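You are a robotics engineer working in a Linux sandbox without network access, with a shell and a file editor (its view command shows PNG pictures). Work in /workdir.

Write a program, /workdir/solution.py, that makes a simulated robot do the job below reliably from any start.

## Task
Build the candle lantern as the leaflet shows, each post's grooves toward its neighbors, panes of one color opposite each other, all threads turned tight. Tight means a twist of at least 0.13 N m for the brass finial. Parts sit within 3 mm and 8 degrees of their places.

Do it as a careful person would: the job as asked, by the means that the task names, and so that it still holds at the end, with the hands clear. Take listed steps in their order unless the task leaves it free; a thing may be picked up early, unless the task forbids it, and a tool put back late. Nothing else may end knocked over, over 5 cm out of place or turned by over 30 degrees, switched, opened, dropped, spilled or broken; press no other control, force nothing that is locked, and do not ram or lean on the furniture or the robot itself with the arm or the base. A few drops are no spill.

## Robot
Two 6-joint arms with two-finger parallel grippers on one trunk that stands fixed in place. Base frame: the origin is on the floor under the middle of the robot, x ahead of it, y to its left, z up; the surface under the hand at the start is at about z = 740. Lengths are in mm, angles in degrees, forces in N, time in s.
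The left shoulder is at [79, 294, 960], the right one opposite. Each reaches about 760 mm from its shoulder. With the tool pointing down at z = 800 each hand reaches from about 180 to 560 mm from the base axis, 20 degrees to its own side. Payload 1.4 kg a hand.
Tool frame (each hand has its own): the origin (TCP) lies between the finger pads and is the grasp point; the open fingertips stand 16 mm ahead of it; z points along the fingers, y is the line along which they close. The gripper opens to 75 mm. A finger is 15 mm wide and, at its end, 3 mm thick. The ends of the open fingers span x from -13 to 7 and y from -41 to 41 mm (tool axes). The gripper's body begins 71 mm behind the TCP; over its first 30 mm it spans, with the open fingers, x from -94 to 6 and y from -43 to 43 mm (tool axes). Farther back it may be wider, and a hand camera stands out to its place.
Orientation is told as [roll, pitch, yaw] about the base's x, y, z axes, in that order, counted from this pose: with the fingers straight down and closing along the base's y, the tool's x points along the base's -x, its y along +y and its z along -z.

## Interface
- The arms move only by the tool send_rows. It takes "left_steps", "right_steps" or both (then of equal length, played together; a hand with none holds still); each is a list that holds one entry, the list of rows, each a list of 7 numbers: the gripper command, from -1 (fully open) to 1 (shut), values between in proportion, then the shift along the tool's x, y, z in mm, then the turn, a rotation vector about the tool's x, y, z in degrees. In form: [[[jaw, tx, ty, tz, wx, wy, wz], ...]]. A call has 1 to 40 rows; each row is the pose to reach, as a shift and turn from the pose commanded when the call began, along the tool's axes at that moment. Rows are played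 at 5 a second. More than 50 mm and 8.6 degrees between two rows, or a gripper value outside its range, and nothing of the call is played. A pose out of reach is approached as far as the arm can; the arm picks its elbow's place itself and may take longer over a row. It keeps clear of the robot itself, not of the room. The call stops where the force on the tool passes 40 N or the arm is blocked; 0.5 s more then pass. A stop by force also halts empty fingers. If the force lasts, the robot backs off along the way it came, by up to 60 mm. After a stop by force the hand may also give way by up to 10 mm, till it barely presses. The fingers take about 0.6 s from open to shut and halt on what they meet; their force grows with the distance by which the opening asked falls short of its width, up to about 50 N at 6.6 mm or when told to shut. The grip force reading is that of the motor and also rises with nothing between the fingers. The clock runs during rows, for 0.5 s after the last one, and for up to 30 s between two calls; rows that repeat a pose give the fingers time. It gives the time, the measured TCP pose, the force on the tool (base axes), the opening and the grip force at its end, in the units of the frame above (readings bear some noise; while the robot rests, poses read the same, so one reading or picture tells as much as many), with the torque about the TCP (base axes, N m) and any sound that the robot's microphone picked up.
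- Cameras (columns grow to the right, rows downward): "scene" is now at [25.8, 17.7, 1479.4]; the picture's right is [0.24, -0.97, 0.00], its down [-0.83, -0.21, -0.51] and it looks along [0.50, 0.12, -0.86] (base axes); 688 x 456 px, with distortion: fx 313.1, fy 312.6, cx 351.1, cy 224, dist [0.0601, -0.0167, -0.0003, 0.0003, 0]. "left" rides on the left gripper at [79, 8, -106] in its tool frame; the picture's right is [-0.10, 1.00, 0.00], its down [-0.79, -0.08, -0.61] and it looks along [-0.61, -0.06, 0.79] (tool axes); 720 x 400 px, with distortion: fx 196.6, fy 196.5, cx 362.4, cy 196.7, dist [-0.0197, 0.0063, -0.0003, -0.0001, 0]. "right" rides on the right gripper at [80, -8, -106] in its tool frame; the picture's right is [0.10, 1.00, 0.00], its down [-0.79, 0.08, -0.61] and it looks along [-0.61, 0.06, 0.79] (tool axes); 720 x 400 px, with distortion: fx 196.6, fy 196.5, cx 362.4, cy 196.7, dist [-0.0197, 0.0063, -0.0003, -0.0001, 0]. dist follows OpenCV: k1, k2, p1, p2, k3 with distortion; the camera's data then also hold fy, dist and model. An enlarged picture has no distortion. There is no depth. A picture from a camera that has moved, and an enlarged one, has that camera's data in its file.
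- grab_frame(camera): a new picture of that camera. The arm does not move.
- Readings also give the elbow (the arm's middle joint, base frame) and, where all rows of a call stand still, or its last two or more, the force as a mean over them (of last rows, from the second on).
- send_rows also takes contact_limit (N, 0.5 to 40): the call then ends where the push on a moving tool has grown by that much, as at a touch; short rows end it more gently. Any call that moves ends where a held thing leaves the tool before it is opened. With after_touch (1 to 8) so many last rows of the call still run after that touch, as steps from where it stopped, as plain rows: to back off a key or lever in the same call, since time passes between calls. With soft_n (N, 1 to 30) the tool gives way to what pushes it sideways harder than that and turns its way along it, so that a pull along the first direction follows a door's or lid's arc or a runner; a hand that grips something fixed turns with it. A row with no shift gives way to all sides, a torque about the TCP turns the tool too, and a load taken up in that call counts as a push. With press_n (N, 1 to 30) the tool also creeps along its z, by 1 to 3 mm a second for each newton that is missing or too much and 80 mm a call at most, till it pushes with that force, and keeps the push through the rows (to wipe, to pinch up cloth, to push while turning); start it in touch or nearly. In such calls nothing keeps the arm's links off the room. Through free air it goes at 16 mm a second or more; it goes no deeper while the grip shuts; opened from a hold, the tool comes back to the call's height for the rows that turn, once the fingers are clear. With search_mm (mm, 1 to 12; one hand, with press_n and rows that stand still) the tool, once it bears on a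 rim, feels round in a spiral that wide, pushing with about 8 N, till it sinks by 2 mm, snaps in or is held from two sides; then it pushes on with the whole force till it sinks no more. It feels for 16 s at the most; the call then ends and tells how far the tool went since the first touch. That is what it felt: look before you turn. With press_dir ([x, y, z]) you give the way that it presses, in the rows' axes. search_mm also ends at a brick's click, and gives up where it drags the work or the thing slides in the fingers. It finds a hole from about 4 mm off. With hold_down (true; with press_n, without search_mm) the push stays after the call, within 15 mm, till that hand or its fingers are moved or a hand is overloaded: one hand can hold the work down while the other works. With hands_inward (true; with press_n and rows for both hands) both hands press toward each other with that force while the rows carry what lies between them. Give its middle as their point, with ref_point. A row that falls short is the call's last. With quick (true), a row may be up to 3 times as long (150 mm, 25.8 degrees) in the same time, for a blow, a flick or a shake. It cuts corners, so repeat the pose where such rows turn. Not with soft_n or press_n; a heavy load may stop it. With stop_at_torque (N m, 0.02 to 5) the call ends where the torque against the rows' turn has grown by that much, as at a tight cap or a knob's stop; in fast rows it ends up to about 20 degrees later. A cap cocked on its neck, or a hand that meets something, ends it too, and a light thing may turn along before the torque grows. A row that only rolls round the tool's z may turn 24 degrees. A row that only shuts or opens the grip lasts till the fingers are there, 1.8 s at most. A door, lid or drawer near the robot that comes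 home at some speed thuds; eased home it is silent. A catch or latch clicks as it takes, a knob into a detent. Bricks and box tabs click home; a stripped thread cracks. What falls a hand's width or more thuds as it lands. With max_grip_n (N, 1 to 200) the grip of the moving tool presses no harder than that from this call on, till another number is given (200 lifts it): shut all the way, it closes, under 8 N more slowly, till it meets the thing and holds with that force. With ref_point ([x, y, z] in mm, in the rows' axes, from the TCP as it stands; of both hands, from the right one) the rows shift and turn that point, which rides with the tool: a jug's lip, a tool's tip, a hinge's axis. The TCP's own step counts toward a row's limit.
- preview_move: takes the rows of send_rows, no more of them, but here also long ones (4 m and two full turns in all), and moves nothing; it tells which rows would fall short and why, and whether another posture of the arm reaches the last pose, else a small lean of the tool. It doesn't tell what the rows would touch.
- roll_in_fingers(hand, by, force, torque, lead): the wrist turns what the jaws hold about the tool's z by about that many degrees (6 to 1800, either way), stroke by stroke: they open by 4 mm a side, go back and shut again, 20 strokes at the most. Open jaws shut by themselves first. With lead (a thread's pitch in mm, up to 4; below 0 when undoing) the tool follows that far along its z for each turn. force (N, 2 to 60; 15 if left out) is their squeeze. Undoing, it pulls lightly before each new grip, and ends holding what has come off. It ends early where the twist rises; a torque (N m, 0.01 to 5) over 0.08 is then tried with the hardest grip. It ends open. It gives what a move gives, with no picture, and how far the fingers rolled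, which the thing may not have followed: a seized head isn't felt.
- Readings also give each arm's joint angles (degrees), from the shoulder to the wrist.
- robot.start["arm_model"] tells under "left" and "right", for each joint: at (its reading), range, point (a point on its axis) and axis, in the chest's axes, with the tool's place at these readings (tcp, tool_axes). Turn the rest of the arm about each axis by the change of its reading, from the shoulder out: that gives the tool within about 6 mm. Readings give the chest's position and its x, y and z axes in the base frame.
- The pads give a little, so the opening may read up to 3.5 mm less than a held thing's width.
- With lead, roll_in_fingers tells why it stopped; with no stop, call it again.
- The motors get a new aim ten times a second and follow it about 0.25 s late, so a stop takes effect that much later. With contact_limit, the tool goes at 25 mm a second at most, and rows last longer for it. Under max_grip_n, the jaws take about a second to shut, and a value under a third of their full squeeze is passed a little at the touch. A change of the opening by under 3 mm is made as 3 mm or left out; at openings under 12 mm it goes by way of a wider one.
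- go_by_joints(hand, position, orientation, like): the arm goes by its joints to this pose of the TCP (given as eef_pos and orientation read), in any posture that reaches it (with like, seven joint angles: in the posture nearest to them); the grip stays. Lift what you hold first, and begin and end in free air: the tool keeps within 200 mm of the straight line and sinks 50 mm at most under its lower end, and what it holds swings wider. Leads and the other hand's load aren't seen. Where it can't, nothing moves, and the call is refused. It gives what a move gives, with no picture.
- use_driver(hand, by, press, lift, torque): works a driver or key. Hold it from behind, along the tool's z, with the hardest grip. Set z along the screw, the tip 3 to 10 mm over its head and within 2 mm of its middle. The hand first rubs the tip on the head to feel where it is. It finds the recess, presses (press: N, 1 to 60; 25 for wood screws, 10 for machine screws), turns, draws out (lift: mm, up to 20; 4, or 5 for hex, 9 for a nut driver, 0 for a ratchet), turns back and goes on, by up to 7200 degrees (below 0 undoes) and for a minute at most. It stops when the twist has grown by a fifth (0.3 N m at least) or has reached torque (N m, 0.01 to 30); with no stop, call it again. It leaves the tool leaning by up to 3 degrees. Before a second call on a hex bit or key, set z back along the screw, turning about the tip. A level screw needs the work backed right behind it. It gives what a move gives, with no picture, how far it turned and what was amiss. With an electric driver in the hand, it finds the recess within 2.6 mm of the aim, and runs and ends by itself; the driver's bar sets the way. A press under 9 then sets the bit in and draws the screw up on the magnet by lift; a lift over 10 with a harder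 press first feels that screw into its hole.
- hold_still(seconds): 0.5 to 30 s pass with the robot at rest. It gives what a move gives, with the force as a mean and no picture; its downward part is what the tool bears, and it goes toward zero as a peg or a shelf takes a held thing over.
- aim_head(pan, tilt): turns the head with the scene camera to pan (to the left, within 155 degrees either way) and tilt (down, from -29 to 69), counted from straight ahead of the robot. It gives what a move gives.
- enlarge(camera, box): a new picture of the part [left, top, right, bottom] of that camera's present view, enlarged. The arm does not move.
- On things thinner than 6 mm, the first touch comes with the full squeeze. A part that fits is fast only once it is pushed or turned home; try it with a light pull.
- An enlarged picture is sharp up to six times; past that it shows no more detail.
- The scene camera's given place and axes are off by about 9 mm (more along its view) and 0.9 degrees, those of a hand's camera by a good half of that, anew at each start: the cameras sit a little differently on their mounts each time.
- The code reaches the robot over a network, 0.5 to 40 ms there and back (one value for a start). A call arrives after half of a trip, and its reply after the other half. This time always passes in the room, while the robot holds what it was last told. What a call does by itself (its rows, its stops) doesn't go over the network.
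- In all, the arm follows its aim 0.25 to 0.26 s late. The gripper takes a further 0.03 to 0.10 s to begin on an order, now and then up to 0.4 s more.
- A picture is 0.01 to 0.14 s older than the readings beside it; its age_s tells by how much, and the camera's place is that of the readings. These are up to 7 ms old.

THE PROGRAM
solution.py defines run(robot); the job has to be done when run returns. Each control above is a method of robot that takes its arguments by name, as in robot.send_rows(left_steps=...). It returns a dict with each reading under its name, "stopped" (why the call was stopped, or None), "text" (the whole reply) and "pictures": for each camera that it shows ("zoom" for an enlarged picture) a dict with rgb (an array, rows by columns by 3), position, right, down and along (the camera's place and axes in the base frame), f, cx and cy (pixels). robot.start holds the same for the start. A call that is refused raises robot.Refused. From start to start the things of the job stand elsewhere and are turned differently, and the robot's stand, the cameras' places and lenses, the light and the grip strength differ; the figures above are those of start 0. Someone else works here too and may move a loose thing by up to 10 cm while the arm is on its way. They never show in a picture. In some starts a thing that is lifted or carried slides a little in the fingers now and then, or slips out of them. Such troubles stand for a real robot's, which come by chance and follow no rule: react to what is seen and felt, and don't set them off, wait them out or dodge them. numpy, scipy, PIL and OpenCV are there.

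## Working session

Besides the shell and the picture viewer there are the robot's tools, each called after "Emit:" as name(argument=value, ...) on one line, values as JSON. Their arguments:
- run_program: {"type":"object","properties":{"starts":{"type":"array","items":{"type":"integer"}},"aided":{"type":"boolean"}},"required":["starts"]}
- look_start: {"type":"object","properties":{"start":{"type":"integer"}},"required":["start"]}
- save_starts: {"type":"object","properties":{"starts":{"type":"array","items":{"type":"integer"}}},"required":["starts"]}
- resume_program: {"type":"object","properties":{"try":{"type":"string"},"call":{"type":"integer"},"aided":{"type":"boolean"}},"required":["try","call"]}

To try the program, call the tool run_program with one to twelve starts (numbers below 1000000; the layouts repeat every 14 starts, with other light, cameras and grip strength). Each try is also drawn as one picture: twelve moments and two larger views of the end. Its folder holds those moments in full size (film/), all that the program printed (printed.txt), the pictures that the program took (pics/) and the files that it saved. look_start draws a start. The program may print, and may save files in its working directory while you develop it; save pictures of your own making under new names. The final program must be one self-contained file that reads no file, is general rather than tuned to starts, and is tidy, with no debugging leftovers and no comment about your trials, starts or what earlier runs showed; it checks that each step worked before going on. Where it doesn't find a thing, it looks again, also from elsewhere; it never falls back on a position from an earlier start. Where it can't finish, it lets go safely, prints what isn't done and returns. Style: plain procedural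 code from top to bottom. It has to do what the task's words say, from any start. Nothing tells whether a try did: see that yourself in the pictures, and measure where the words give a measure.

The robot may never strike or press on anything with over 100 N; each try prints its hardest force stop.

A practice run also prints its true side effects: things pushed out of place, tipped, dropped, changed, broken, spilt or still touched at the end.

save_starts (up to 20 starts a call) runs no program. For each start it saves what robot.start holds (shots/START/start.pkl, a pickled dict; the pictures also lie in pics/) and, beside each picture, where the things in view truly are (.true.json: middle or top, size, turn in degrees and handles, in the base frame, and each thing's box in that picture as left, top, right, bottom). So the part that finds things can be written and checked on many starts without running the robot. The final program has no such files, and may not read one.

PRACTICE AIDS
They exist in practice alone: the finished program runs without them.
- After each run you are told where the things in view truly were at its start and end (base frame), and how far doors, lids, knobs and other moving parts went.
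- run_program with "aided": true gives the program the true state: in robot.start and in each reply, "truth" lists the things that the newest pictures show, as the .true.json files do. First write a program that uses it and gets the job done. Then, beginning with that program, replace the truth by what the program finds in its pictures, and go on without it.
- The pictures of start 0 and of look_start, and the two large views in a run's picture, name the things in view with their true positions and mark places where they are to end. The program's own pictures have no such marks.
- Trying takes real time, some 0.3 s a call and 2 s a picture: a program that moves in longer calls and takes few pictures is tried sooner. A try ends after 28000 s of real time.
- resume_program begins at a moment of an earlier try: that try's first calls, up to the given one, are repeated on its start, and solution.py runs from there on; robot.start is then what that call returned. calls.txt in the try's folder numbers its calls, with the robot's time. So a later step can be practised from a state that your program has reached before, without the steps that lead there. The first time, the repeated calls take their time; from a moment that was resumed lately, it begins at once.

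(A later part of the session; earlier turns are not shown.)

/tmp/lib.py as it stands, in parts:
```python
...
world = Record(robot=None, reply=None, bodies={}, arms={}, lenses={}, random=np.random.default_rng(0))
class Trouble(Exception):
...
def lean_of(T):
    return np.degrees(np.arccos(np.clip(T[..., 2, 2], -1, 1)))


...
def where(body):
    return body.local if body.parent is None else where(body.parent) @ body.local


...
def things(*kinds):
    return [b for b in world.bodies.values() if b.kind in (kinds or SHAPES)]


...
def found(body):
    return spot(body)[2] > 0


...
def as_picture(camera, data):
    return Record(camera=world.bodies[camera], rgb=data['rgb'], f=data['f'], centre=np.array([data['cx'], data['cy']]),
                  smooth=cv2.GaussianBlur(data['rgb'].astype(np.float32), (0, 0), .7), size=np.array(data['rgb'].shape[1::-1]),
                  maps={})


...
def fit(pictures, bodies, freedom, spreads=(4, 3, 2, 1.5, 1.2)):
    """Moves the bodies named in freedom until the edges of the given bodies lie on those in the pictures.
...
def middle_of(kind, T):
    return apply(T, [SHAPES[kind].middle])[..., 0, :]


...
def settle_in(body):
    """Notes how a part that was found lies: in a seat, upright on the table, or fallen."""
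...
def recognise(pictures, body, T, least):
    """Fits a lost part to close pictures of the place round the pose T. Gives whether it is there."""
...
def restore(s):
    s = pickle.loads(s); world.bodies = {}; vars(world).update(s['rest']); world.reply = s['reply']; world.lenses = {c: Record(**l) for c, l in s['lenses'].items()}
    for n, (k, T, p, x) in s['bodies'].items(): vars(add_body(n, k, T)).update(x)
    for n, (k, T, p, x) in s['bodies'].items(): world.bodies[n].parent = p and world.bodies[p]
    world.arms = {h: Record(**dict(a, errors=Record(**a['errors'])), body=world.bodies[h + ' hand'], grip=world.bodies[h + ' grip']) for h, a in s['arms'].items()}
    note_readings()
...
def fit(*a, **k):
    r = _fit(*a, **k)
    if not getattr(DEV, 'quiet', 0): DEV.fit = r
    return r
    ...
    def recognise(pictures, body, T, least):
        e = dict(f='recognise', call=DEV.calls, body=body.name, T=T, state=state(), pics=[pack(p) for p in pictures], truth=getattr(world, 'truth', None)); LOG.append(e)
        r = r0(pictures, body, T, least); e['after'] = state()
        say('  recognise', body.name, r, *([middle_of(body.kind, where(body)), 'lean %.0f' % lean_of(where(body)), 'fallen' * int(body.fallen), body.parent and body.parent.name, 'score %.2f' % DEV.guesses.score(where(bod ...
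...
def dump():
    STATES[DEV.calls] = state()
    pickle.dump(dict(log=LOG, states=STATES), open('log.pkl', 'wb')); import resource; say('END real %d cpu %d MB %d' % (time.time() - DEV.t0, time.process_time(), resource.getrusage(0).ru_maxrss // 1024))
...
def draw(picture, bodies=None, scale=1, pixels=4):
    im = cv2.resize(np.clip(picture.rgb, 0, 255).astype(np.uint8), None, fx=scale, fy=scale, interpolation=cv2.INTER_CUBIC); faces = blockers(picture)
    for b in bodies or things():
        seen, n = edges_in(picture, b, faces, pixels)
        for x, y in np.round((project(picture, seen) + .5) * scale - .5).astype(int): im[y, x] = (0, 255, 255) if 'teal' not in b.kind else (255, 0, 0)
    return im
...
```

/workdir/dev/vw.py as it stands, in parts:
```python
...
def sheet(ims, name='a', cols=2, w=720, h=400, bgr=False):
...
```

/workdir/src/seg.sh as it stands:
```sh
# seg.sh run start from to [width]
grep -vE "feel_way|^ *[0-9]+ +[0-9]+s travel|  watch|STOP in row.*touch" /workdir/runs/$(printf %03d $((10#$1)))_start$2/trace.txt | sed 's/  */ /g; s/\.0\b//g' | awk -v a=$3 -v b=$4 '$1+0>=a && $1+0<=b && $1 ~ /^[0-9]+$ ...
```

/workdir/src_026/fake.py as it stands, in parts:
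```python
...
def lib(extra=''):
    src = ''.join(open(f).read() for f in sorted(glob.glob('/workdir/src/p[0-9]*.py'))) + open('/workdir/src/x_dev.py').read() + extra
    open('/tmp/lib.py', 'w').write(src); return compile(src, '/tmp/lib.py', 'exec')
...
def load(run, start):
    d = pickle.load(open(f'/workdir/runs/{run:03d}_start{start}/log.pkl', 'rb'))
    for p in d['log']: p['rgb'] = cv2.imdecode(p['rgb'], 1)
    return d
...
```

```bash
cd /workdir/src; sh seg.sh 050 118 380 1200 190 | head -120; echo; sh seg.sh 050 116 100 400 190 | head -40
```

```text
 382 552s look r n3 post 3 0.93/508 base 0.87/782 drift 0.7/0.1 off 0.5 slide [ 0.4 -0.6 -0.9 -0.2 -155.6 0.4] miss [ 1.2 -1.9 156.2 -0.3 0.4 -0.1]
 388 555s look r n3 post 3 0.91/509 base 0.87/758 drift 1.4/0.1 off 0.4 slide [ 0.2 -0.1 -0.2 -0. -155.4 -0.2] miss [ -0.5 -1.1 148.2 -0.2 0.3 0.2]
 394 558s look r n3 post 3 0.92/512 base 0.87/758 drift 1.6/0.1 off 0.2 slide [ -0. -0. -0. -0.1 -155.3 0. ] miss [ -0.5 -0.3 148.7 -0.1 0.3 0.2]
 396 560s DROP post 3 [277.2 -56.1 900.3]
 399 564s carry TROUBLE the post 3 slipped out of the fingers
 399 564s regroup None 
 417 577s find_lost scene [('post 3', [])]
 417 577s likeliest post 3 1 [0.51, 0.5, 0.49, 0.48, 0.48, 0.46, 0.44, 0.43] [ 520. -503. 759. 98.] [ 535. -519. 761. 100.] [ 534. -526. 767. 106.]
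 425 598s likeliest post 3 3 [0.28, 0.2, 0.16, 0.16] [ 563. -516. 768. 76.] [ 546. -506. 754. 90.] [ 583. -524. 766. 75.]
 425 598s recognise post 3 False TRUE []
 432 606s likeliest post 3 3 [0.15, 0.15, 0.15, 0.14] [ 518. -511. 761. 96.] [ 560. -512. 763. 100.] [ 536. -531. 787. 124.]
 432 606s recognise post 3 False TRUE []
 439 616s likeliest post 3 3 [0.17, 0.1, 0.09, 0.04] [ 415. -520. 764. 80.] [ 392. -520. 765. 101.] [ 485. -522. 758. 94.]
 439 616s recognise post 3 False TRUE []
 446 627s likeliest post 3 3 [0.15, 0.09, 0.09, 0.06] [ 547. -517. 777. 113.] [ 520. -506. 759. 95.] [ 569. -529. 795. 42.]
 446 627s recognise post 3 False TRUE []
 450 640s likeliest post 3 2 [0.47, 0.44, 0.2, 0.13] [275. -58. 825. 0.] [275. -59. 824. 176.] [277. -41. 817. 146.]
 450 640s recognise post 3 False TRUE []
 450 640s seek_from_above ['post 3']
 458 660s find_lost left [('post 3', [])]
 458 660s likeliest post 3 1 [0.4, 0.4, 0.28, 0.27, 0.25, 0.22, 0.2, 0.16] [436. 444. 790. 64.] [454. 482. 787. 99.] [440. 453. 844. 49.]
 466 676s likeliest post 3 3 [0.09, 0.06, 0.05, 0.04] [ 548. -167. 811. 56.] [ 564. -115. 813. 25.] [551. -77. 784. 58.]
 466 676s recognise post 3 False TRUE []
 473 686s likeliest post 3 3 [0.13, 0.09, 0.09, 0.07] [466. 481. 767. 98.] [431. 443. 785. 78.] [433. 446. 766. 92.]
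 473 686s recognise post 3 False TRUE []
 482 710s find_lost right [('post 3', [])]
 482 710s likeliest post 3 1 [0.31, 0.3, 0.27, 0.27, 0.24, 0.24, 0.22, 0.2] [342. -13. 837. 113.] [316. -51. 785. 72.] [ 257. -105. 765. 99.]
 489 723s likeliest post 3 3 [0.54, 0.08, 0.06, 0.04] [277. -56. 818. 0.] [557. -65. 814. 4.] [540. -51. 838. 5.]
 489 723s recognise post 3 False TRUE []
 497 741s find_lost right [('post 3', [])]
 497 741s likeliest post 3 1 [0.77, 0.74, 0.7, 0.65, 0.61, 0.53, 0.53, 0.52] [ 508. -518. 799. 36.] [ 533. -544. 759. 84.] [ 524. -531. 779. 64.]
 505 758s likeliest post 3 3 [0.26, 0.25, 0.22, 0.21] [ 508. -503. 755. 91.] [ 524. -510. 767. 102.] [ 500. -510. 768. 104.]
 505 758s recognise post 3 False TRUE []
 512 766s likeliest post 3 3 [0.24, 0.18, 0.18, 0.18] [ 591. -526. 772. 107.] [ 579. -540. 787. 126.] [ 570. -523. 769. 107.]
 512 766s recognise post 3 False TRUE []
 521 789s find_lost right [('post 3', [])]
 521 789s likeliest post 3 1 [0.49, 0.36, 0.35, 0.3, 0.28, 0.28, 0.21, 0.19] [238. 353. 802. 21.] [234. 20. 773. 68.] [278. -54. 823. 4.]
 528 800s likeliest post 3 3 [0.35, 0.32, 0.3, 0.29] [234. 368. 754. 91.] [234. 382. 755. 91.] [233. 344. 755. 92.]
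 528 800s recognise post 3 False TRUE []
 532 809s likeliest post 3 2 [0.48, 0.4, 0.4, 0.33] [225. 38. 777. 65.] [225. -8. 775. 68.] [232. 42. 753. 89.]
 532 809s recognise post 3 False TRUE []
 539 819s likeliest post 3 3 [0.64, 0.41, 0.23, 0.2] [277. -57. 818. 0.] [277. -57. 820. 180.] [282. -72. 822. 1.]
 539 819s recognise post 3 False TRUE []
 547 840s find_lost left [('post 3', [])]
 547 840s likeliest post 3 1 [0.5, 0.46, 0.44, 0.43, 0.42, 0.4, 0.39, 0.31] [399. 479. 831. 16.] [465. 497. 812. 55.] [416. 480. 829. 15.]
 555 854s likeliest post 3 3 [0.09, 0.08, 0.07, 0.07] [432. 453. 759. 92.] [428. 452. 776. 95.] [435. 451. 776. 77.]
 555 854s recognise post 3 False TRUE []
 562 863s likeliest post 3 3 [0.04, 0.03, 0.03, 0.03] [432. 453. 764. 99.] [ 551. -162. 815. 12.] [468. 486. 764. 84.]
 562 863s recognise post 3 False TRUE []
 569 873s likeliest post 3 3 [0.08, 0.05, 0.04, 0] [434. 452. 765. 82.] [475. 483. 769. 81.] [472. 479. 765. 102.]
 569 873s recognise post 3 False TRUE []
 577 894s find_lost right [('post 3', [])]
 577 894s likeliest post 3 1 [0.82, 0.8, 0.74, 0.72, 0.7, 0.67, 0.66, 0.66] [ 669. -523. 759. 99.] [ 660. -511. 774. 67.] [ 589. -507. 776. 68.]
 585 911s likeliest post 3 3 [0.05, -0.01, -0.02, -0.02] [ 621. -563. 787. 55.] [ 597. -562. 787. 56.] [ 611. -551. 752. 88.]
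 585 911s recognise post 3 False TRUE []
 592 919s likeliest post 3 3 [0.26, 0.26, 0.26, 0.25] [ 557. -520. 753. 90.] [ 582. -520. 753. 90.] [ 557. -520. 753. 90.]
 592 919s recognise post 3 False TRUE []
 599 928s likeliest post 3 3 [0.07, 0.07, 0.06, 0.05] [ 591. -531. 752. 92.] [ 604. -543. 751. 90.] [ 619. -559. 751. 90.]
 599 928s recognise post 3 False TRUE []
 606 937s likeliest post 3 3 [0.2, 0.19, 0.16, 0.11] [ 569. -524. 773. 72.] [ 600. -538. 787. 126.] [ 581. -539. 788. 53.]
 606 937s recognise post 3 False TRUE []
 614 958s find_lost left [('post 3', [])]
 614 958s likeliest post 3 1 [0.54, 0.48, 0.17, 0.15, 0.13, 0.1, 0.1, 0.08] [430. 387. 775. 78.] [415. 376. 788. 75.] [512. -35. 764. 89.]
 621 981s likeliest post 3 3 [0.18, 0.1, 0.1, 0.03] [465. 409. 773. 93.] [388. 421. 779. 91.] [394. 428. 764. 83.]
 621 981s recognise post 3 False TRUE []
 629 1003s find_lost right [('post 3', [])]
 629 1003s likeliest post 3 1 [0.82, 0.81, 0.8, 0.78, 0.75, 0.73, 0.72, 0.7] [ 438. -494. 775. 67.] [ 543. -493. 758. 96.] [ 544. -497. 759. 82.]
 637 1019s likeliest post 3 3 [0.22, 0.22, 0.19, 0.16] [ 471. -515. 757. 88.] [ 445. -512. 754. 90.] [ 416. -513. 755. 89.]
 637 1019s recognise post 3 False TRUE []
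 644 1031s likeliest post 3 3 [0.17, 0.16, 0.1, 0.07] [ 554. -523. 768. 102.] [ 566. -530. 775. 69.] [ 581. -513. 751. 89.]
 644 1031s recognise post 3 False TRUE []
 651 1042s likeliest post 3 3 [0.21, 0.19, 0.16, 0.15] [ 484. -514. 767. 77.] [ 452. -527. 784. 59.] [ 465. -516. 771. 74.]
 651 1042s recognise post 3 False TRUE []
 655 1052s likeliest post 3 2 [0.6, 0.51, 0.48, 0.43] [279. -68. 822. 3.] [285. -84. 803. 167.] [282. -74. 823. 173.]
 655 1052s recognise post 3 True [280.1 -70.9 822.1] lean 4 fallen None score 0.45 TRUE []
 657 1065s carry post 3 left tilt 20 cost 1.8 to [480. 184. 740. 0. 0. -6.7] real 1131
 662 1074s look l n2 post 3 0.51/796 drift 0.4/0 off 0.7 at [285.1 -58.3 759. -1.8 -7.4 1.9]
 667 1083s take width 19.7
 681 1113s likeliest post 3 3 [0.91, 0.9, 0.5, 0.47] [473. 176. 802. 0.] [472. 176. 802. 180.] [474. 141. 784. 56.]
 681 1113s recognise post 3 True [472.4 176. 802. ] lean 0 None score 0.90 TRUE []
 681 1113s carry post 3 left tilt 25 cost 0.8 to [ 50. -50. 15. 0. 0. 90.] real 1186
 687 1130s look l n2 post 3 0.92/661 drift 0.8/0.1 off 0.6 at [473.1 176.4 740. 0. -0. -5. ]
 692 1136s take width 19.4
 700 1150s look TROUBLE the base is not where it was
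 700 1150s carry TROUBLE the base is not where it was
 700 1150s regroup base 
 718 1168s find_lost scene [('base', [])]
 721 1168s find base [ 0. 0. -10000.] 0.08
 721 1168s seek_from_above ['base']
 727 1177s find_lost right [('base', [])]
 730 1177s find base [ 0. 0. -10000.] 0.05
 737 1188s find_lost right [('base', [])]
 740 1188s find base [ 0. 0. -10000.] 0.08
 747 1199s find_lost right [('base', [])]
 750 1199s find base [ 0. 0. -10000.] 0.18
 757 1211s find_lost right [('base', [])]
 760 1211s find base [ 0. 0. -10000.] 0.09
 767 1224s find_lost right [('base', [])]
 770 1224s find base [ 0. 0. -10000.] 0.13
 777 1237s find_lost right [('base', [])]
 780 1237s find base [ 0. 0. -10000.] 0.12
 787 1249s find_lost right [('base', [])]
 790 1249s find base [ 0. 0. -10000.] 0.12
 797 1261s find_lost right [('base', [])]
 800 1261s find base [ 0. 0. -10000.] 0.07
 801 1266s carry post 3 left tilt 25 cost 2.1 to [480. 256. 740. 0. 0. 54.9] real 1393
 814 1291s likeliest post 3 3 [1.2, 0.87, 0.48, 0.46] [480. 254. 802. 1.] [479. 252. 803. 177.] [480. 253. 824. 178.]
 814 1291s recognise post 3 True [480.6 253.2 802. ] lean 0 None score 1.13 TRUE []
 814 1291s regroup None 
 833 1311s find_lost scene [('base', []), ('post 2', [])]
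 836 1311s find base [ 0. 0. -10000.] 0.15
 836 1311s likeliest post 2 1 [1.73, 1.71, 1.63, 1.58, 1.54, 1.53, 1.52, 1.49] [ 569. -503. 761. 84.] [ 531. -467. 803. 4.] [ 552. -484. 774. 71.]
 844 1334s likeliest post 2 3 [0.57, 0.43, 0.36, 0.3] [ 534. -460. 802. 1.] [ 529. -469. 803. 178.] [ 531. -478. 801. 23.]
 844 1334s recognise post 2 False TRUE []
 851 1343s likeliest post 2 3 [0.72, 0.67, 0.39, 0.36] [ 532. -459. 802. 179.] [ 531. -462. 802. 4.] [ 534. -446. 803. 6.]
 851 1343s recognise post 2 True [ 532.8 -458.6 802. ] lean 0 None score 0.77 TRUE []
 851 1343s seek_from_above ['base', 'post 2']
 860 1365s find_lost right [('base', [])]
 863 1365s find base [ 0. 0. -10000.] 0.10
 870 1375s find_lost left [('base', [])]

 107 142s look r n2 frame 0.98/823 drift 2.2/0.1 off 0.9 at [ 556.1 -326.1 740. 0. 0. 109.8]
 107 142s carry base left tilt 20 cost 0.1 to [310. 0. 740. -0. -0. -90.] real 177
 113 153s look l n2 base 0.95/764 drift 0.7/0.1 off 1.4 at [570.6 214.6 740. 0. -0. -98.6]
 118 160s take width 4.3
 120 165s STOP stopped in row 6 (left hand): the held thing left the tool; the commanded pose is now the measured one [1.5 0.7 1.2]
 120 165s travel TROUBLE the base slipped out of the fingers
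 120 165s carry TROUBLE the base slipped out of the fingers
 120 165s regroup None 
 137 171s find_lost scene [('base', []), ('finial 1', [])]
 140 171s find base [ 0. 0. -10000.] 0.32
 140 171s CRASH Traceback (most recent call last):
 140 171s END real 217 cpu 30 MB 305
```

```bash
cd /workdir/src; cat t_h.py | head -50; echo ------; cat t_i.py | head -40; echo -----; cat t_p.py; cat ed.py
```

```text
from fake import *
exec(lib())
command=_command; ims=[]
def restore(S):
    d=load(14,S); R=Crop(d,globals()); begin(Rec(d)); world.robot=R; world.reply=R.r; note_readings(); lay_out_model(); C=pickle.load(open(f'/tmp/sur{S}.pkl','rb')); add_body('scene','camera',C['scene'][1])
    for n,b in world.bodies.items():
        if b.kind in SHAPES: b.kind,b.local=C[n]; b.shape=SHAPES[b.kind]
    return d,R
if __name__=='__main__':
  for S,n in ((37,'candle'),(29,'candle'),(36,'holder'),(29,'holder')):
    restore(S); p=snap('scene',corners_of(family(world.bodies[n])),4); im=draw(p,scale=2,pixels=7); h,w=im.shape[:2]
    ims.append(im[h//4:3*h//4,w//4:3*w//4] if n=='candle' else im[h//8:5*h//8,w//4:3*w//4])
  sheet(ims,'a',w=688,h=452)
------
from t_h import *
ims=[]
for S in (31,35,28,41):
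    restore(S); root=world.bodies['leaflet']
    for b in things():
        if b.parent is None: b.local=NOWHERE
    p=overview(); note_table_outline(p); Ts=likely_places(p,root,4); print([(T[:2,3].round(),round(yaw_of(T))) for T in Ts]); root.local=Ts[0]; 
    search([p], family(root), root, (4, 4, 0, 0, 0, 4), 4, 200); q=confirm('scene',root); print(world.note); q=snap('scene',corners_of([root]),10); im=draw(q,[root],pixels=1); ims.append(im)
sheet(ims,'a',w=600,h=394)
-----
# show logged looks: t_p.py run start call [call...]
from fake import *
exec(lib())
def pics_of(e):
    return [as_picture(p['cam'], dict(p, rgb=cv2.imdecode(p['rgb'],1))) for p in e['pics']]
if __name__=='__main__':
    ims=[]
    for a in sys.argv[1:]:
        run,S,c=map(int,a.split(':'))
        d=pickle.load(open(f'/workdir/runs/{run:03d}_start{S}/log.pkl','rb'))
        e=min([e for e in d['log'] if e['f']=='look'],key=lambda e:abs(e['call']+3-c)); restore(e['after'])
        for p in pics_of(e): ims.append(draw(p,[b for b in things() if found(b)]))
    sheet(ims,'p',2)
def sub(f,a,b):
    f='/workdir/src/'+f; s=open(f).read(); assert a in s,(f,a); open(f,'w').write(s.replace(a,b,1))
def redef(f,name,text):
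    import re
    f='/workdir/src/'+f; s=open(f).read(); m=re.search(r'^def %s\(.*?(?=^\S|\Z)'%name,s,re.S|re.M) 
    m=re.search(r'^def %s\(.*?\n(?=\n\n\S|\n*\Z)'%name,s,re.S|re.M); assert m,name
    open(f,'w').write(s[:m.start()]+text.strip('\n')+'\n'+s[m.end():])
```

```bash
cd /workdir/src; cat p4_see.py
```

```text
# ---------------------------------------------------------------- pictures

def camera_pose(picture):
    u, _, v = np.linalg.svd(np.column_stack([picture['right'], picture['down'], picture['along']]))
    return pose(picture['position'], u @ v)


def window(camera, points, pad):
    """The middle and half size of the part of a camera's view that holds these points."""
    lens = world.lenses[camera]
    seen = apply(inverse(where(world.bodies[camera])), points)
    slope = np.clip(seen[:, :2] / np.maximum(seen[:, 2:], 1), -2.2, 2.2)
    pixels = np.clip(slope * (1 + lens.k1 * (slope ** 2).sum(1, keepdims=True)) * lens.f + lens.centre, 0, lens.size)
    half = np.clip(np.ptp(pixels, axis=0) / 2 + pad, lens.size / 12, lens.size / 2)
    return np.clip((pixels.min(0) + pixels.max(0)) / 2, half, lens.size - half), half


def enlarged(camera, middle, half):
    box = np.concatenate([np.maximum(middle - half, 0), np.minimum(middle + half, world.lenses[camera].size)])
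    return command('enlarge', camera=camera, box=box.tolist())['pictures']['zoom']


def snap(camera, points, pad=12.):
    """An enlarged picture of these points."""
    return as_picture(camera, enlarged(camera, *window(camera, points, pad)))


def mosaic(camera, points):
    """A picture of these points that is joined from four enlarged ones."""
    middle, half = window(camera, points, 0)
    tiles = [enlarged(camera, middle + corner * half / 2, half / 2 + 6) for corner in CORNERS]
    f = np.mean([tile['f'] for tile in tiles])
    low = np.min([-np.array([t['cx'], t['cy']]) * f / t['f'] for t in tiles], 0)
    high = np.max([(np.array(t['rgb'].shape[1::-1]) - (t['cx'], t['cy'])) * f / t['f'] for t in tiles], 0)
    size = (high - low).astype(int)
    rgb = np.zeros((size[1], size[0], 3), np.float32)
    for tile in tiles:
        scale = f / tile['f']
        shift = np.array([[scale, 0, -tile['cx'] * scale - low[0]], [0, scale, -tile['cy'] * scale - low[1]]])
        part = cv2.warpAffine(tile['rgb'].astype(np.float32), shift, size, borderValue=(-1e4,) * 3)
        both = (part[..., 1] > 30) & (rgb[..., 1] > 30)
        gain = np.median(rgb[both] / (part[both] + 1e-3)) if both.any() else 1
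        rgb = np.where(rgb > 0, rgb, np.maximum(part * gain, 0))
    return as_picture(camera, dict(rgb=rgb, f=f, cx=-low[0], cy=-low[1]))


def as_picture(camera, data):
    return Record(camera=world.bodies[camera], rgb=data['rgb'], f=data['f'], centre=np.array([data['cx'], data['cy']]),
                  smooth=cv2.GaussianBlur(data['rgb'].astype(np.float32), (0, 0), .7), size=np.array(data['rgb'].shape[1::-1]),
                  maps={})


def corners_of(bodies):
    return np.vstack([apply(where(b), b.shape.box) for b in bodies])


def project(picture, seen):
    return seen[..., :2] / np.maximum(seen[..., 2:], 1.) * picture.f + picture.centre


def inside(picture, seen, border=3):
    pixels = project(picture, seen)
    return (seen[..., 2] > 25) & ((pixels > border) & (pixels < picture.size - 1 - border)).all(-1)


def solids_in(picture):
    """The faces of all solids that may hide something in this picture, in the camera's frame, and their colours."""
    back, solids = inverse(where(picture.camera)), [(np.array([[0, 0, 1., 1e6]]), 'grey')]
    for body in world.bodies.values():
        if body.shape and found(body):
            T = back @ where(body)
            seen = apply(T, body.shape.box)
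            pixels = project(picture, seen)
            if (seen[:, 2] > 0).any() and (pixels.max(0) > 0).all() and (pixels.min(0) < picture.size).all():
                solids += [(f @ inverse(T), 'grey' if body.kind == 'leaflet' else body.shape.colour) for f in body.shape.faces]
    ball = faces_of(prism(circle(BALL, count=6), -BALL, BALL))
    for hand, arm in world.arms.items():
        if hand != picture.camera.name:
            solids += [(ball @ pose(-middle), 'grey') for middle in apply(back, arm_balls(hand, arm.joints))]
    faces, colours = zip(*solids)
    return stack_faces(faces).astype(np.float32), np.array(colours)


def blockers(picture):
    return solids_in(picture)[0]


def entering(faces, seen):
    """For each point in the camera's frame and each solid, after what share of its way the line of sight enters that."""
    slope = faces[..., :3] @ seen.T.astype(np.float32)
    slope[np.abs(slope) < 1e-6] = 1e-6
    cross = -(faces[..., 3:] + .3) / slope
    enter, leave = np.where(slope < 0, cross, -np.inf).max(1), np.where(slope > 0, cross, np.inf).min(1)
    return np.where((enter < leave) & (enter > .1), enter, np.inf).T


def unhidden(faces, seen):
    """Which points, given in the camera's frame, have a free line of sight."""
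    return entering(faces, seen).min(-1) >= 1


def outline(form, eye, spacing):
    """Points on the edges and silhouettes of a shape as seen from eye, and their directions."""
    stride, lines = max(int(spacing), 1), []
    for x, y, low, high, radius in form.tubes:
        toward = np.arctan2(eye[1] - y, eye[0] - x)
        aside = np.arccos(radius / max(np.hypot(eye[0] - x, eye[1] - y), radius))
        for angle in (toward - aside, toward + aside):
            lines.append(prism([(x + radius * np.cos(angle), y + radius * np.sin(angle))], low, high))
    for height, radius in form.balls:
        across = np.linalg.svd([eye - height * UP])[2][1:]
        points = circle(radius, count=20) @ across + height * UP
        lines += list(zip(points, np.roll(points, 1, 0)))
    points, ways = line_points(lines, stride)
    return np.vstack([form.points[stride // 2::stride], points]), np.vstack([form.ways[stride // 2::stride], ways])


def edges_in(picture, body, faces, pixels=7.):
    """The visible edge points of a body in the camera's frame, and the normals of the edges in the picture."""
    T = inverse(where(picture.camera)) @ where(body)
    spacing = min(pixels * length(apply(T, [body.shape.middle])[0]) / picture.f, body.shape.radius / 8)
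    points, ways = outline(body.shape, inverse(T)[:3, 3], spacing)
    seen, ways = apply(T, points), ways @ T[:3, :3].T
    shown = inside(picture, seen)
    seen, ways = seen[shown], ways[shown]
    along = project(picture, seen + .1 * ways) - project(picture, seen)
    shown = unhidden(faces, seen) & (length(along) > .015 * picture.f / length(seen))
    return seen[shown], (along[shown] / length(along[shown])[:, None])[:, ::-1] * (-1, 1)


def nearest_edges(picture, pixels, normals, spread):
    """How far along each normal the likeliest edge of the picture lies, and how clear it is (0 to 1)."""
    reach = int(np.ceil(2.5 * spread)) + 1
    steps = np.arange(-reach - 1, reach + 2)
    profile = 0
    for shift in range(-2, 3):
        grid = ((pixels + shift * normals[:, ::-1] * (1, -1))[:, None] + steps[:, None] * normals[:, None]).astype(np.float32)
        profile = profile + cv2.remap(picture.smooth, grid[..., 0], grid[..., 1], cv2.INTER_LINEAR, borderMode=cv2.BORDER_REPLICATE) / 5
    slope = length(profile[:, 2:] - profile[:, :-2]) / 2
    contrast = slope[:, 1:-1] / (cv2.blur(profile.mean(2), (9, 1), borderType=cv2.BORDER_REPLICATE)[:, 2:-2] + 25)
    peak = (slope[:, 1:-1] >= slope[:, :-2]) & (slope[:, 1:-1] > slope[:, 2:]) & (contrast > .012)
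    score = peak * np.sqrt(np.minimum(contrast, .15)) * np.exp(-.5 * (steps[2:-2] / spread) ** 2)
    i, j = np.arange(len(pixels)), score.argmax(1)
    a, b, c = slope[i, j], slope[i, j + 1], slope[i, j + 2]
    offset = steps[j + 2] + np.clip(.5 * (a - c) / np.minimum(a - 2 * b + c, -1e-6), -1, 1)
    return offset, peak[i, j] * np.minimum(contrast[i, j] / .06, 1)


def fit(pictures, bodies, freedom, spreads=(4, 3, 2, 1.5, 1.2)):
    """Moves the bodies named in freedom until the edges of the given bodies lie on those in the pictures.

    freedom holds, for each name, how far that body may be off along and about its own axes. Gives for each body the
    share of its edge points that fit and their number, for each move the share among the points that bear on it, and
    the covariance of the moves.
    """
    free = [world.bodies[name] for name in freedom]
    scale = np.concatenate([np.asarray(f, float) for f in freedom.values()])
    origins, moves = [b.local for b in free], np.zeros(len(scale))
    for spread in spreads:
        slopes, offsets, weights, owners = [np.zeros((0, len(scale)))], [[]], [[]], [[]]
        for picture in pictures:
            faces, back = blockers(picture), inverse(where(picture.camera))
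            for index, body in enumerate(bodies):
                seen, normals = edges_in(picture, body, faces)
                if len(seen) == 0:
                    continue
                offset, weight = nearest_edges(picture, project(picture, seen), normals, spread)
                pull = np.column_stack([normals, -(normals * seen[:, :2]).sum(1) / seen[:, 2]]) * picture.f / seen[:, 2:]
                slope = np.zeros((len(seen), len(free), 6))
                for k, mover in enumerate(free):
                    sign = any(b is mover for b in lineage(body)) - any(b is mover for b in lineage(picture.camera))
                    if sign:
                        T = back @ where(mover)
                        slope[:, k] = sign * np.hstack([pull @ T[:3, :3], np.radians(np.cross(seen - T[:3, 3], pull) @ T[:3, :3])])
                slopes.append(slope.reshape(len(seen), -1) * scale)
                offsets.append(offset)
                weights.append(weight)
                owners.append(np.full(len(seen), index))
        slopes, offsets, weights, owners = map(np.concatenate, (slopes, offsets, weights, owners))
        step = np.zeros(len(scale))
        for _ in range(5):
            trust = weights / (1 + (2 * (slopes @ step - offsets) / spread) ** 2) / max(spread, 2) ** 2
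            knowledge = slopes.T @ (trust[:, None] * slopes) + np.eye(len(scale))
            step = np.linalg.solve(knowledge, slopes.T @ (trust * offsets) - moves)
        moves += step
        for body, origin, six in zip(free, origins, (moves * scale).reshape(-1, 6)):
            body.local = origin @ from_six(six)
    good = (np.abs(slopes @ step - offsets) < 1) & (weights > 0)
    count = {b.name: int((owners == i).sum()) for i, b in enumerate(bodies)}
    share = {b.name: good[owners == i].sum() / max(count[b.name], 1) for i, b in enumerate(bodies)}
    return Record(share=share, count=count, overall=good.sum() / max(len(good), 1),
                  support=good @ slopes ** 2 / ((slopes ** 2).sum(0) + 1e-9), covariance=np.linalg.inv(knowledge) * np.outer(scale, scale))


# Colours beside the table's, as the logarithms of brightness, red over green and green over blue: mean and spread.
COLOURS = {'walnut': ((-.9, .26, .21), (.33, .09, .09)), 'pine': ((-.4, .14, .26), (.25, .055, .085)),
           'brass': ((-.8, .25, .85), (.7, .2, .2)), 'pink': ((-.48, .39, -.1), (.35, .16, .1)),
           'teal': ((-.6, -.55, .06), (.4, .25, .1)), 'ivory': ((-.05, .01, .03), (.25, .04, .06)),
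           'table': ((-.08, 0, .01), (.17, .03, .04))}


def lookup(picture, image, seen, *layer):
    x, y = np.moveaxis(np.clip(project(picture, seen).round(), 0, picture.size - 1).astype(int), -1, 0)
    return image[(*layer, y, x)]


def sector(picture, seen, ahead):
    """The layer of an edge map for edges that run from the points seen toward those ahead."""
    return np.round((bearing(project(picture, ahead) - project(picture, seen)) + 90) / 22.5).astype(int) % 8


def table_depth(picture, pixels):
    """The points of the table's plane that these pixels show, in the camera's frame."""
    T, rays = where(picture.camera), np.column_stack([(pixels - picture.centre) / picture.f, np.ones(len(pixels))])
    return rays * (T[2, 3] - TABLE) / np.maximum(-rays @ T[2, :3], .2)[:, None]


def table_colour(picture):
    """The colour of the bare table in a picture, or in the camera's last one that showed enough of it."""
    lens, T = world.lenses[picture.camera.name], where(picture.camera)
    seen = table_depth(picture, world.random.uniform(0, picture.size - 1, (1500, 2)))
    points = apply(T, seen)
    seen = seen[(room_on_table(points) > 15) & (points[:, 2] < TABLE + 1)]
    colours = lookup(picture, picture.smooth, seen[unhidden(blockers(picture), seen)])
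    if len(colours) > 60:
        lens.table = np.median(colours[colours.sum(1) >= np.percentile(colours.sum(1), 40)], 0)
    return lens.table


def room_on_table(points):
    """How far inside the table's edges these points lie."""
    return -(points[..., :2] @ world.table[:, :2].T + world.table[:, 2]).max(-1)


def colour_map(picture, colour):
    """For each pixel, from 0 to 1, how like this colour it is."""
    if 'features' not in picture.maps:
        red, green, blue = np.moveaxis(np.log((picture.smooth + 8) / (table_colour(picture).astype(np.float32) + 8)), -1, 0)
        picture.maps['features'] = (red + green + blue) / 3, red - green, np.minimum(green - blue, .9)
    if colour not in picture.maps:
        square = sum(((f - mean) / spread) ** 2 for f, mean, spread in zip(picture.maps['features'], *COLOURS[colour]))
        picture.maps[colour] = cv2.GaussianBlur(1 / (1 + (square / 4) ** 3), (0, 0), 1.)
    return picture.maps[colour]


def edge_map(picture, blur):
    """For eight directions and each pixel, from 0 to 255, how near an edge with that normal is."""
    if blur not in picture.maps:
        xx = xy = yy = 0
        for channel in cv2.split(picture.smooth):
            gx, gy = cv2.Sobel(np.log(channel + 25), -1, 1, 0) / 8, cv2.Sobel(np.log(channel + 25), -1, 0, 1) / 8
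            xx, xy, yy = xx + gx * gx, xy + gx * gy, yy + gy * gy
        layers = []
        for angle in np.arange(8, dtype=np.float32) * np.pi / 8:
            across = np.abs(xx * np.cos(angle) ** 2 + xy * np.sin(2 * angle) + yy * np.sin(angle) ** 2)
            layer = np.clip((np.sqrt(across) - 1.5 * np.sqrt(np.abs(xx + yy - across)) - .004) / .035, 0, 1)
            layer = cv2.dilate((255 * layer).astype(np.uint8), np.ones((2 * int(blur / 2) + 1,) * 2))
            layers.append(cv2.GaussianBlur(layer, (0, 0), blur / 2 + .3))
        picture.maps[blur] = np.array(layers)
    return picture.maps[blur]


def thin(points, count):
    return points[world.random.permutation(len(points))[:count]]


def template(picture, bodies, count=250):
    """What shows of the bodies, in the camera's frame: edge points with normals, and points of each colour."""
    faces, back = blockers(picture), inverse(where(picture.camera))
    edges = thin(np.vstack([np.hstack(edges_in(picture, b, faces)) for b in bodies]), count)
    ways = np.column_stack([edges[:, 4], -edges[:, 3], np.zeros(len(edges))])
    paint = {}
    for body in bodies:
        seen = apply(back @ where(body), thin(body.shape.paint, 400) * (.92, .92, 1))
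        seen = seen[inside(picture, seen)]
        on_top = apply(back @ where(body), body.shape.box)[:, 2].min()
        front = seen * np.minimum(1, max(on_top, 30) / seen[:, 2:]) if len(bodies) == 1 else seen * (1 - 4 / length(seen))[:, None]
        paint.setdefault(body.shape.colour, []).append(seen[unhidden(faces, front)])
    paint = {colour: thin(np.vstack(points), count // 2) for colour, points in paint.items()}
    return Record(edges=edges[:, :3], ways=ways, paint={c: p for c, p in paint.items() if len(p) > 5})


def match(picture, marks, moves, blur, vacant=None):
    """How well a template fits the picture's colours and its edges after each of these moves."""
    def counts(seen):
        return inside(picture, seen, 0) * (1 if vacant is None else lookup(picture, vacant, seen))

    colour, edge = np.zeros(len(moves)), np.zeros(len(moves))
    for name, points in marks.paint.items():
        seen = apply(moves, points)
        colour += (lookup(picture, colour_map(picture, name), seen) * counts(seen)).mean(-1) / len(marks.paint)
    if blur and len(marks.edges):
        seen = apply(moves, marks.edges)
        layer = sector(picture, seen, apply(moves, marks.edges + marks.ways))
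        edge = (lookup(picture, edge_map(picture, blur), seen, layer) * counts(seen)).mean(-1) / 255
    return colour, edge


def search(pictures, bodies, mover, spread, rounds=4, count=600):
    """Tries random moves of mover and keeps the one after which the bodies fit the pictures best."""
    views = [(p, template(p, bodies), inverse(where(p.camera)) @ where(mover)) for p in pictures]
    middle, spread = np.zeros(6), np.asarray(spread, float)
    width = spread.copy()
    for blur in [6] * (rounds - 2) + [2, 2]:
        sixes = np.vstack([np.zeros(6), middle, middle + world.random.normal(0, 1, (count, 6)) * width])
        score = -.004 * ((sixes / (spread + 1e-9)) ** 2).sum(1)
        for picture, marks, T in views:
            moves = inverse(from_six(sixes)) if mover is picture.camera else T @ from_six(sixes) @ inverse(T)
            score += sum(match(picture, marks, moves, blur)) / len(views)
        best = sixes[np.argsort(-score)[:12]]
        middle, width = best[0], .7 * best.std(0) + .1 * width
    mover.local = mover.local @ from_six(middle)
    return score.max()


def on_table(shift, turn, lift=1e-3, lean=1e-3):
    return np.array([shift, shift, lift, lean, lean, turn])
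```

```bash
cd /workdir/src; cat > t_rec.py <<'E'
# t_rec.py run:start:call ... : rerun logged recognitions offline, show overlays
from fake import *
exec(lib())
def unpack(p): return as_picture(p['cam'], dict(p, rgb=cv2.imdecode(p['rgb'],1)))
def entry(run,S,c,f):
    d=pickle.load(open(f'/workdir/runs/{run:03d}_start{S}/log.pkl','rb'))
    return min([e for e in d['log'] if e['f']==f],key=lambda e:abs(e['call']-c))
if __name__=='__main__':
    ims=[]
    for a in sys.argv[1:]:
        run,S,c=map(int,a.split(':')); e=entry(run,S,c,'recognise'); restore(e['state'])
        for b in things(): vars(b).setdefault('hints',[])
        P=[unpack(p) for p in e['pics']]; body=world.bodies[e['body']]
        r=recognise(P,body,e['T'],.3)
        print(a,r,middle_of(body.kind,where(body)),lean_of(where(body)),body.parent and body.parent.name)
        for p in P: ims.append(draw(p,[b for b in things() if found(b)]))
    sheet(ims,'p',3)
E
OMP_NUM_THREADS=1 python3 t_rec.py 50:118:450 50:118:489 50:118:539; sed -n 1,30p /workdir/dev/vw.py
```

```text
50:118:450 True [276.8 -56.2 824.3] 3.603048911399189 None
50:118:489 True [277.4 -56.4 818.1] 0.18406306046334012 base
50:118:539 True [276.8 -56.3 818.4] 0.023031599974325752 base
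import cv2, numpy as np, pickle, glob
def load(n,s='*'):
    return pickle.load(open(glob.glob(f'/workdir/runs/{n:03d}_start{s}/log.pkl')[0],'rb'))
def sheet(ims, name='a', cols=2, w=720, h=400, bgr=False):
    out=[]
    for im in ims:
        if isinstance(im,dict): im=im['rgb']
        if im.ndim==2: im=np.dstack([im]*3)
        s=min(w/im.shape[1],h/im.shape[0])
        if s!=1: im=cv2.resize(im,None,fx=s,fy=s,interpolation=cv2.INTER_AREA)
        c=np.zeros((h,w,3),np.uint8); c[:im.shape[0],:im.shape[1]]=im[:h,:w]; out.append(c if bgr else c[:,:,::-1])
    while len(out)%cols: out.append(np.zeros((h,w,3),np.uint8))
    cv2.imwrite(f'/workdir/v/{name}.png',np.vstack([np.hstack(out[i:i+cols]) for i in range(0,len(out),cols)]))
```

View /workdir/v/p.png

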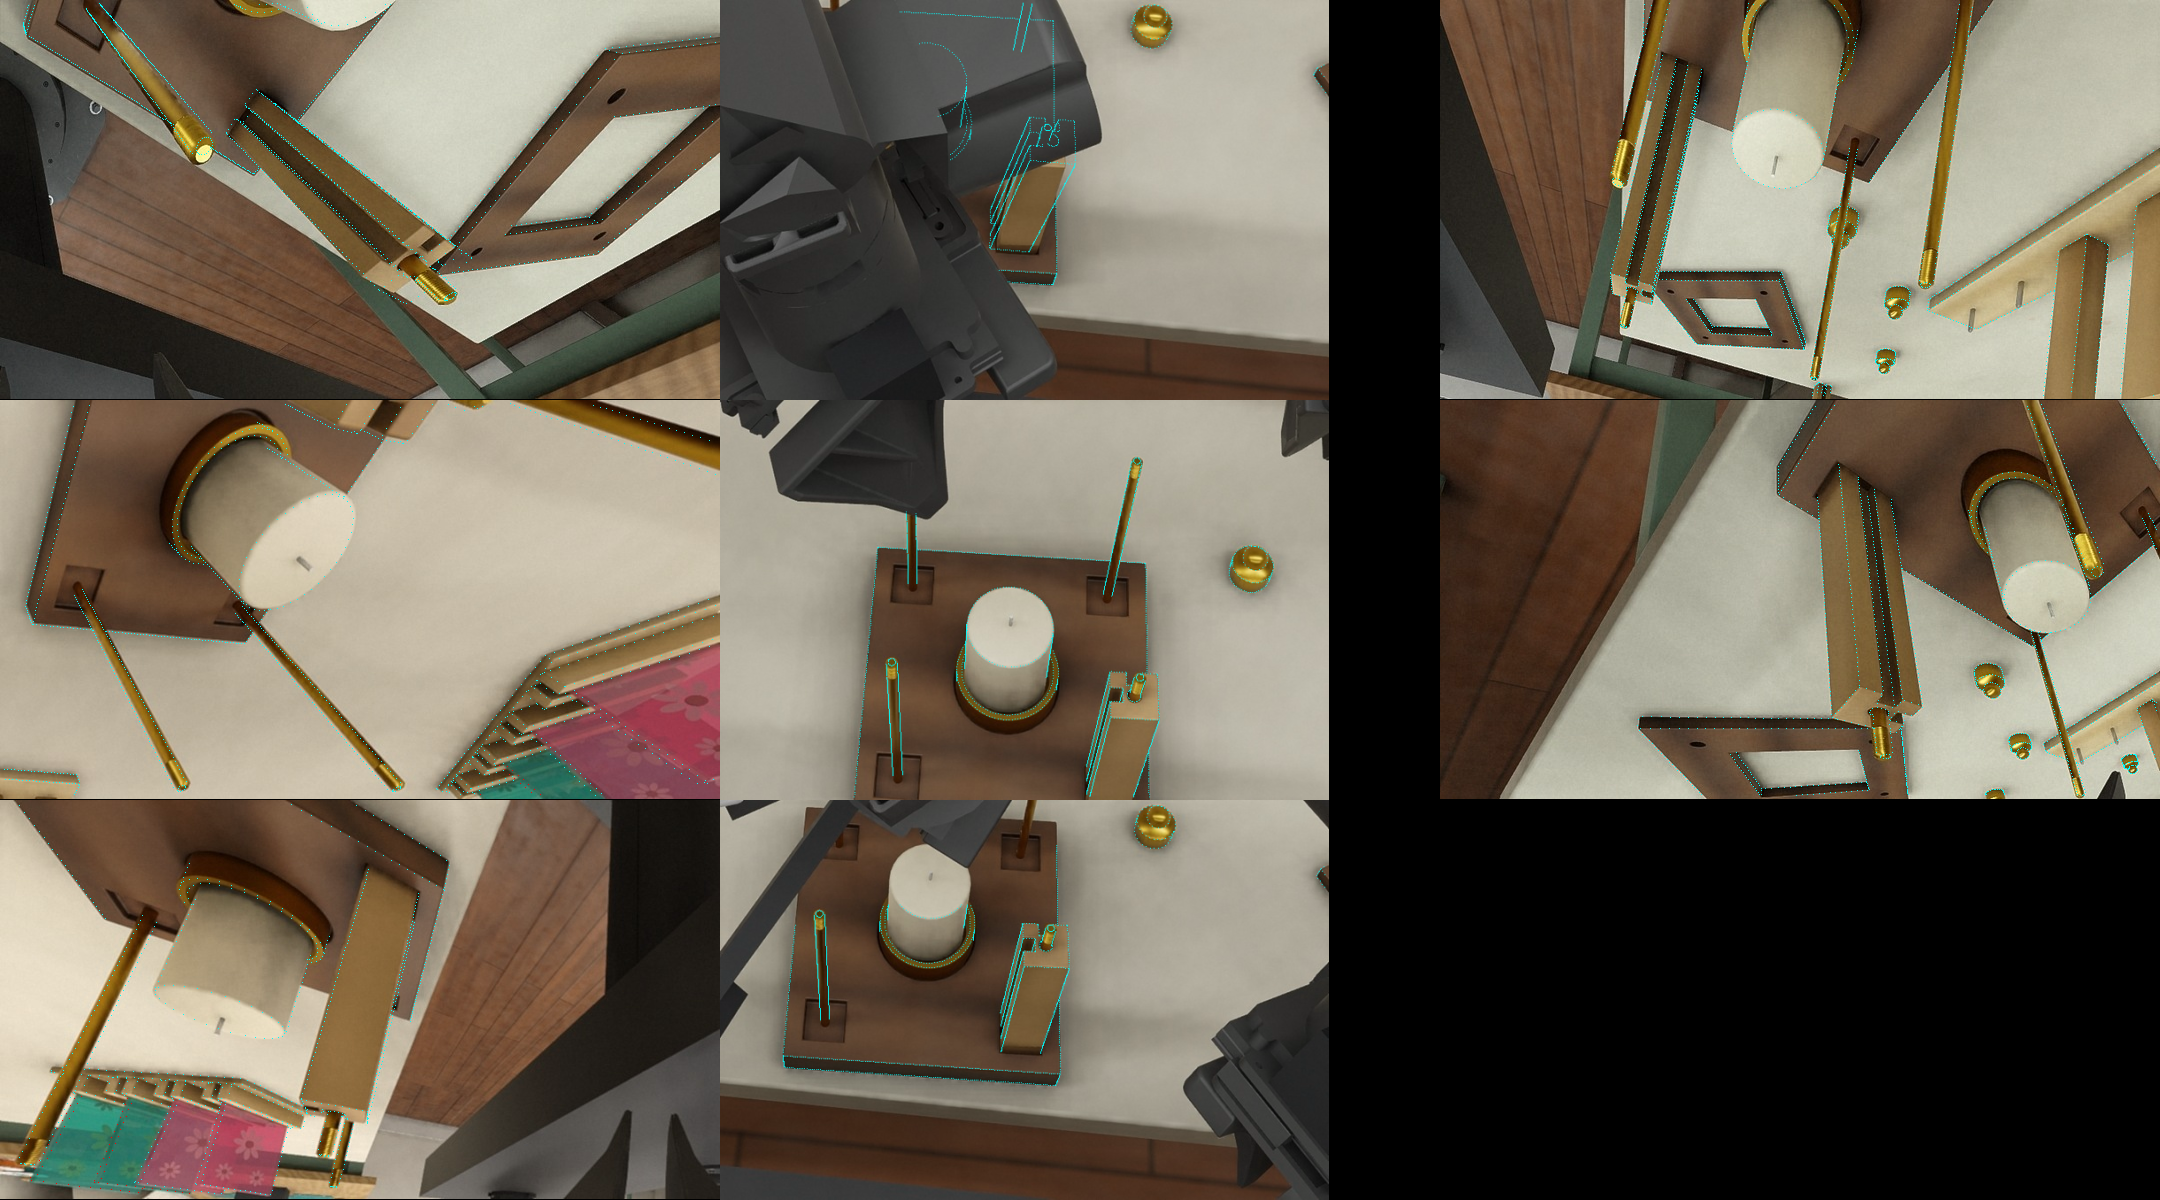

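```bash
cd /workdir/src; cat > t_rec2.py <<'E'
# t_rec2.py part n glob... : stats over logged recognitions -> /tmp/rec_part.pkl
from t_rec import *
import re
part,n=int(sys.argv[1]),int(sys.argv[2]); out=[]; i=0
for d in sorted(sum((glob.glob('/workdir/runs/%s/log.pkl'%g) for g in sys.argv[3:]),[])):
    L=[e for e in pickle.load(open(d,'rb'))['log'] if e['f']=='recognise']
    for e in L:
        i+=1
        if i%n!=part: continue
        try:
            restore(e['state'])
            for b in things(): b.hints=[]
            P=[unpack(p) for p in e['pics']]; body=world.bodies[e['body']]
            recognise(P,body,e['T'],9); h=body.hints[-1]; body.local=h.pose
            res=fit(P,[body],{body.name: np.repeat((.3,.4),3)},(1.5,))
            settle_in(body)
            ims=[cv2.resize(draw(p,[body],1,3),(360,200),interpolation=cv2.INTER_AREA) for p in P]
            o=dict(run=d.split('/')[-2],call=e['call'],kind=body.kind,score=h.score,share=h.share,count=res.count[body.name],n=len(P),mid=middle_of(body.kind,where(body)),lean=lean_of(where(body)),parent=body.parent and body.parent.name,ims=ims,truth=e.get('truth'))
            out.append(o); print(o['run'],o['call'],o['kind'],'%.2f %.2f'%(o['score'],o['share']),o['count'],o['n'],o['mid'].round(),round(o['lean']),o['parent'],flush=True)
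        except Exception as x: print(d,e['call'],repr(x))
pickle.dump(out,open(f'/tmp/rec_{part}.pkl','wb'))
E
for p in 0 1; do OMP_NUM_THREADS=1 nohup python3 t_rec2.py $p 2 '050_*' '048_*' '045_*' > /tmp/rec_$p.txt 2>&1 & done; sleep 120; cat /tmp/rec_?.txt | wc -l; cat p3_move.py | sed -n 1,330p | grep -n "^def \|^[A-Z_]* =" 
```

```text
69
3:def command(name, **arguments):
14:def read_pose(hand):
19:def note_readings():
31:def hand_pose(hand):
35:def aim_of(hand):
42:def load_of(hand):
46:def astray(hand, aim, give):
51:def play(hand, joints, give=10., **options):
71:def note_stop(hand, poses, reason):
81:def settle(hand):
90:def glide(hand, T, step=20., **options):
95:def set_jaws(hand, opening, rows=1, **options):
101:def rest(seconds=.5):
105:def as_read(hand, joints):
111:def surroundings(hand, ignore=(), postures=None):
127:def stack_faces(faces):
132:def bulk(solids):
137:def hand_bulk(hand, opening):
141:def loaded_bulk(hand):
147:def guard_gap(hand, joints, around):
155:def clearance(hand, joints, mover, around, most=30.):
171:def sweep(hand, joints):
177:def joint_steps(hand, start, end, step, turn=7.5):
186:def hazard(hand, ways):
197:def lessen_hazard(hand, way, passable):
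216:def detour(hand, ends, free, passable):
245:def find_route(hand, goal, margin):
265:def forget_drift(hand):
272:def try_travel(hand, goal, margin):
289:def travel(hand, goal):
294:def park(hand):
301:def park_both():
312:def begin(robot):
```

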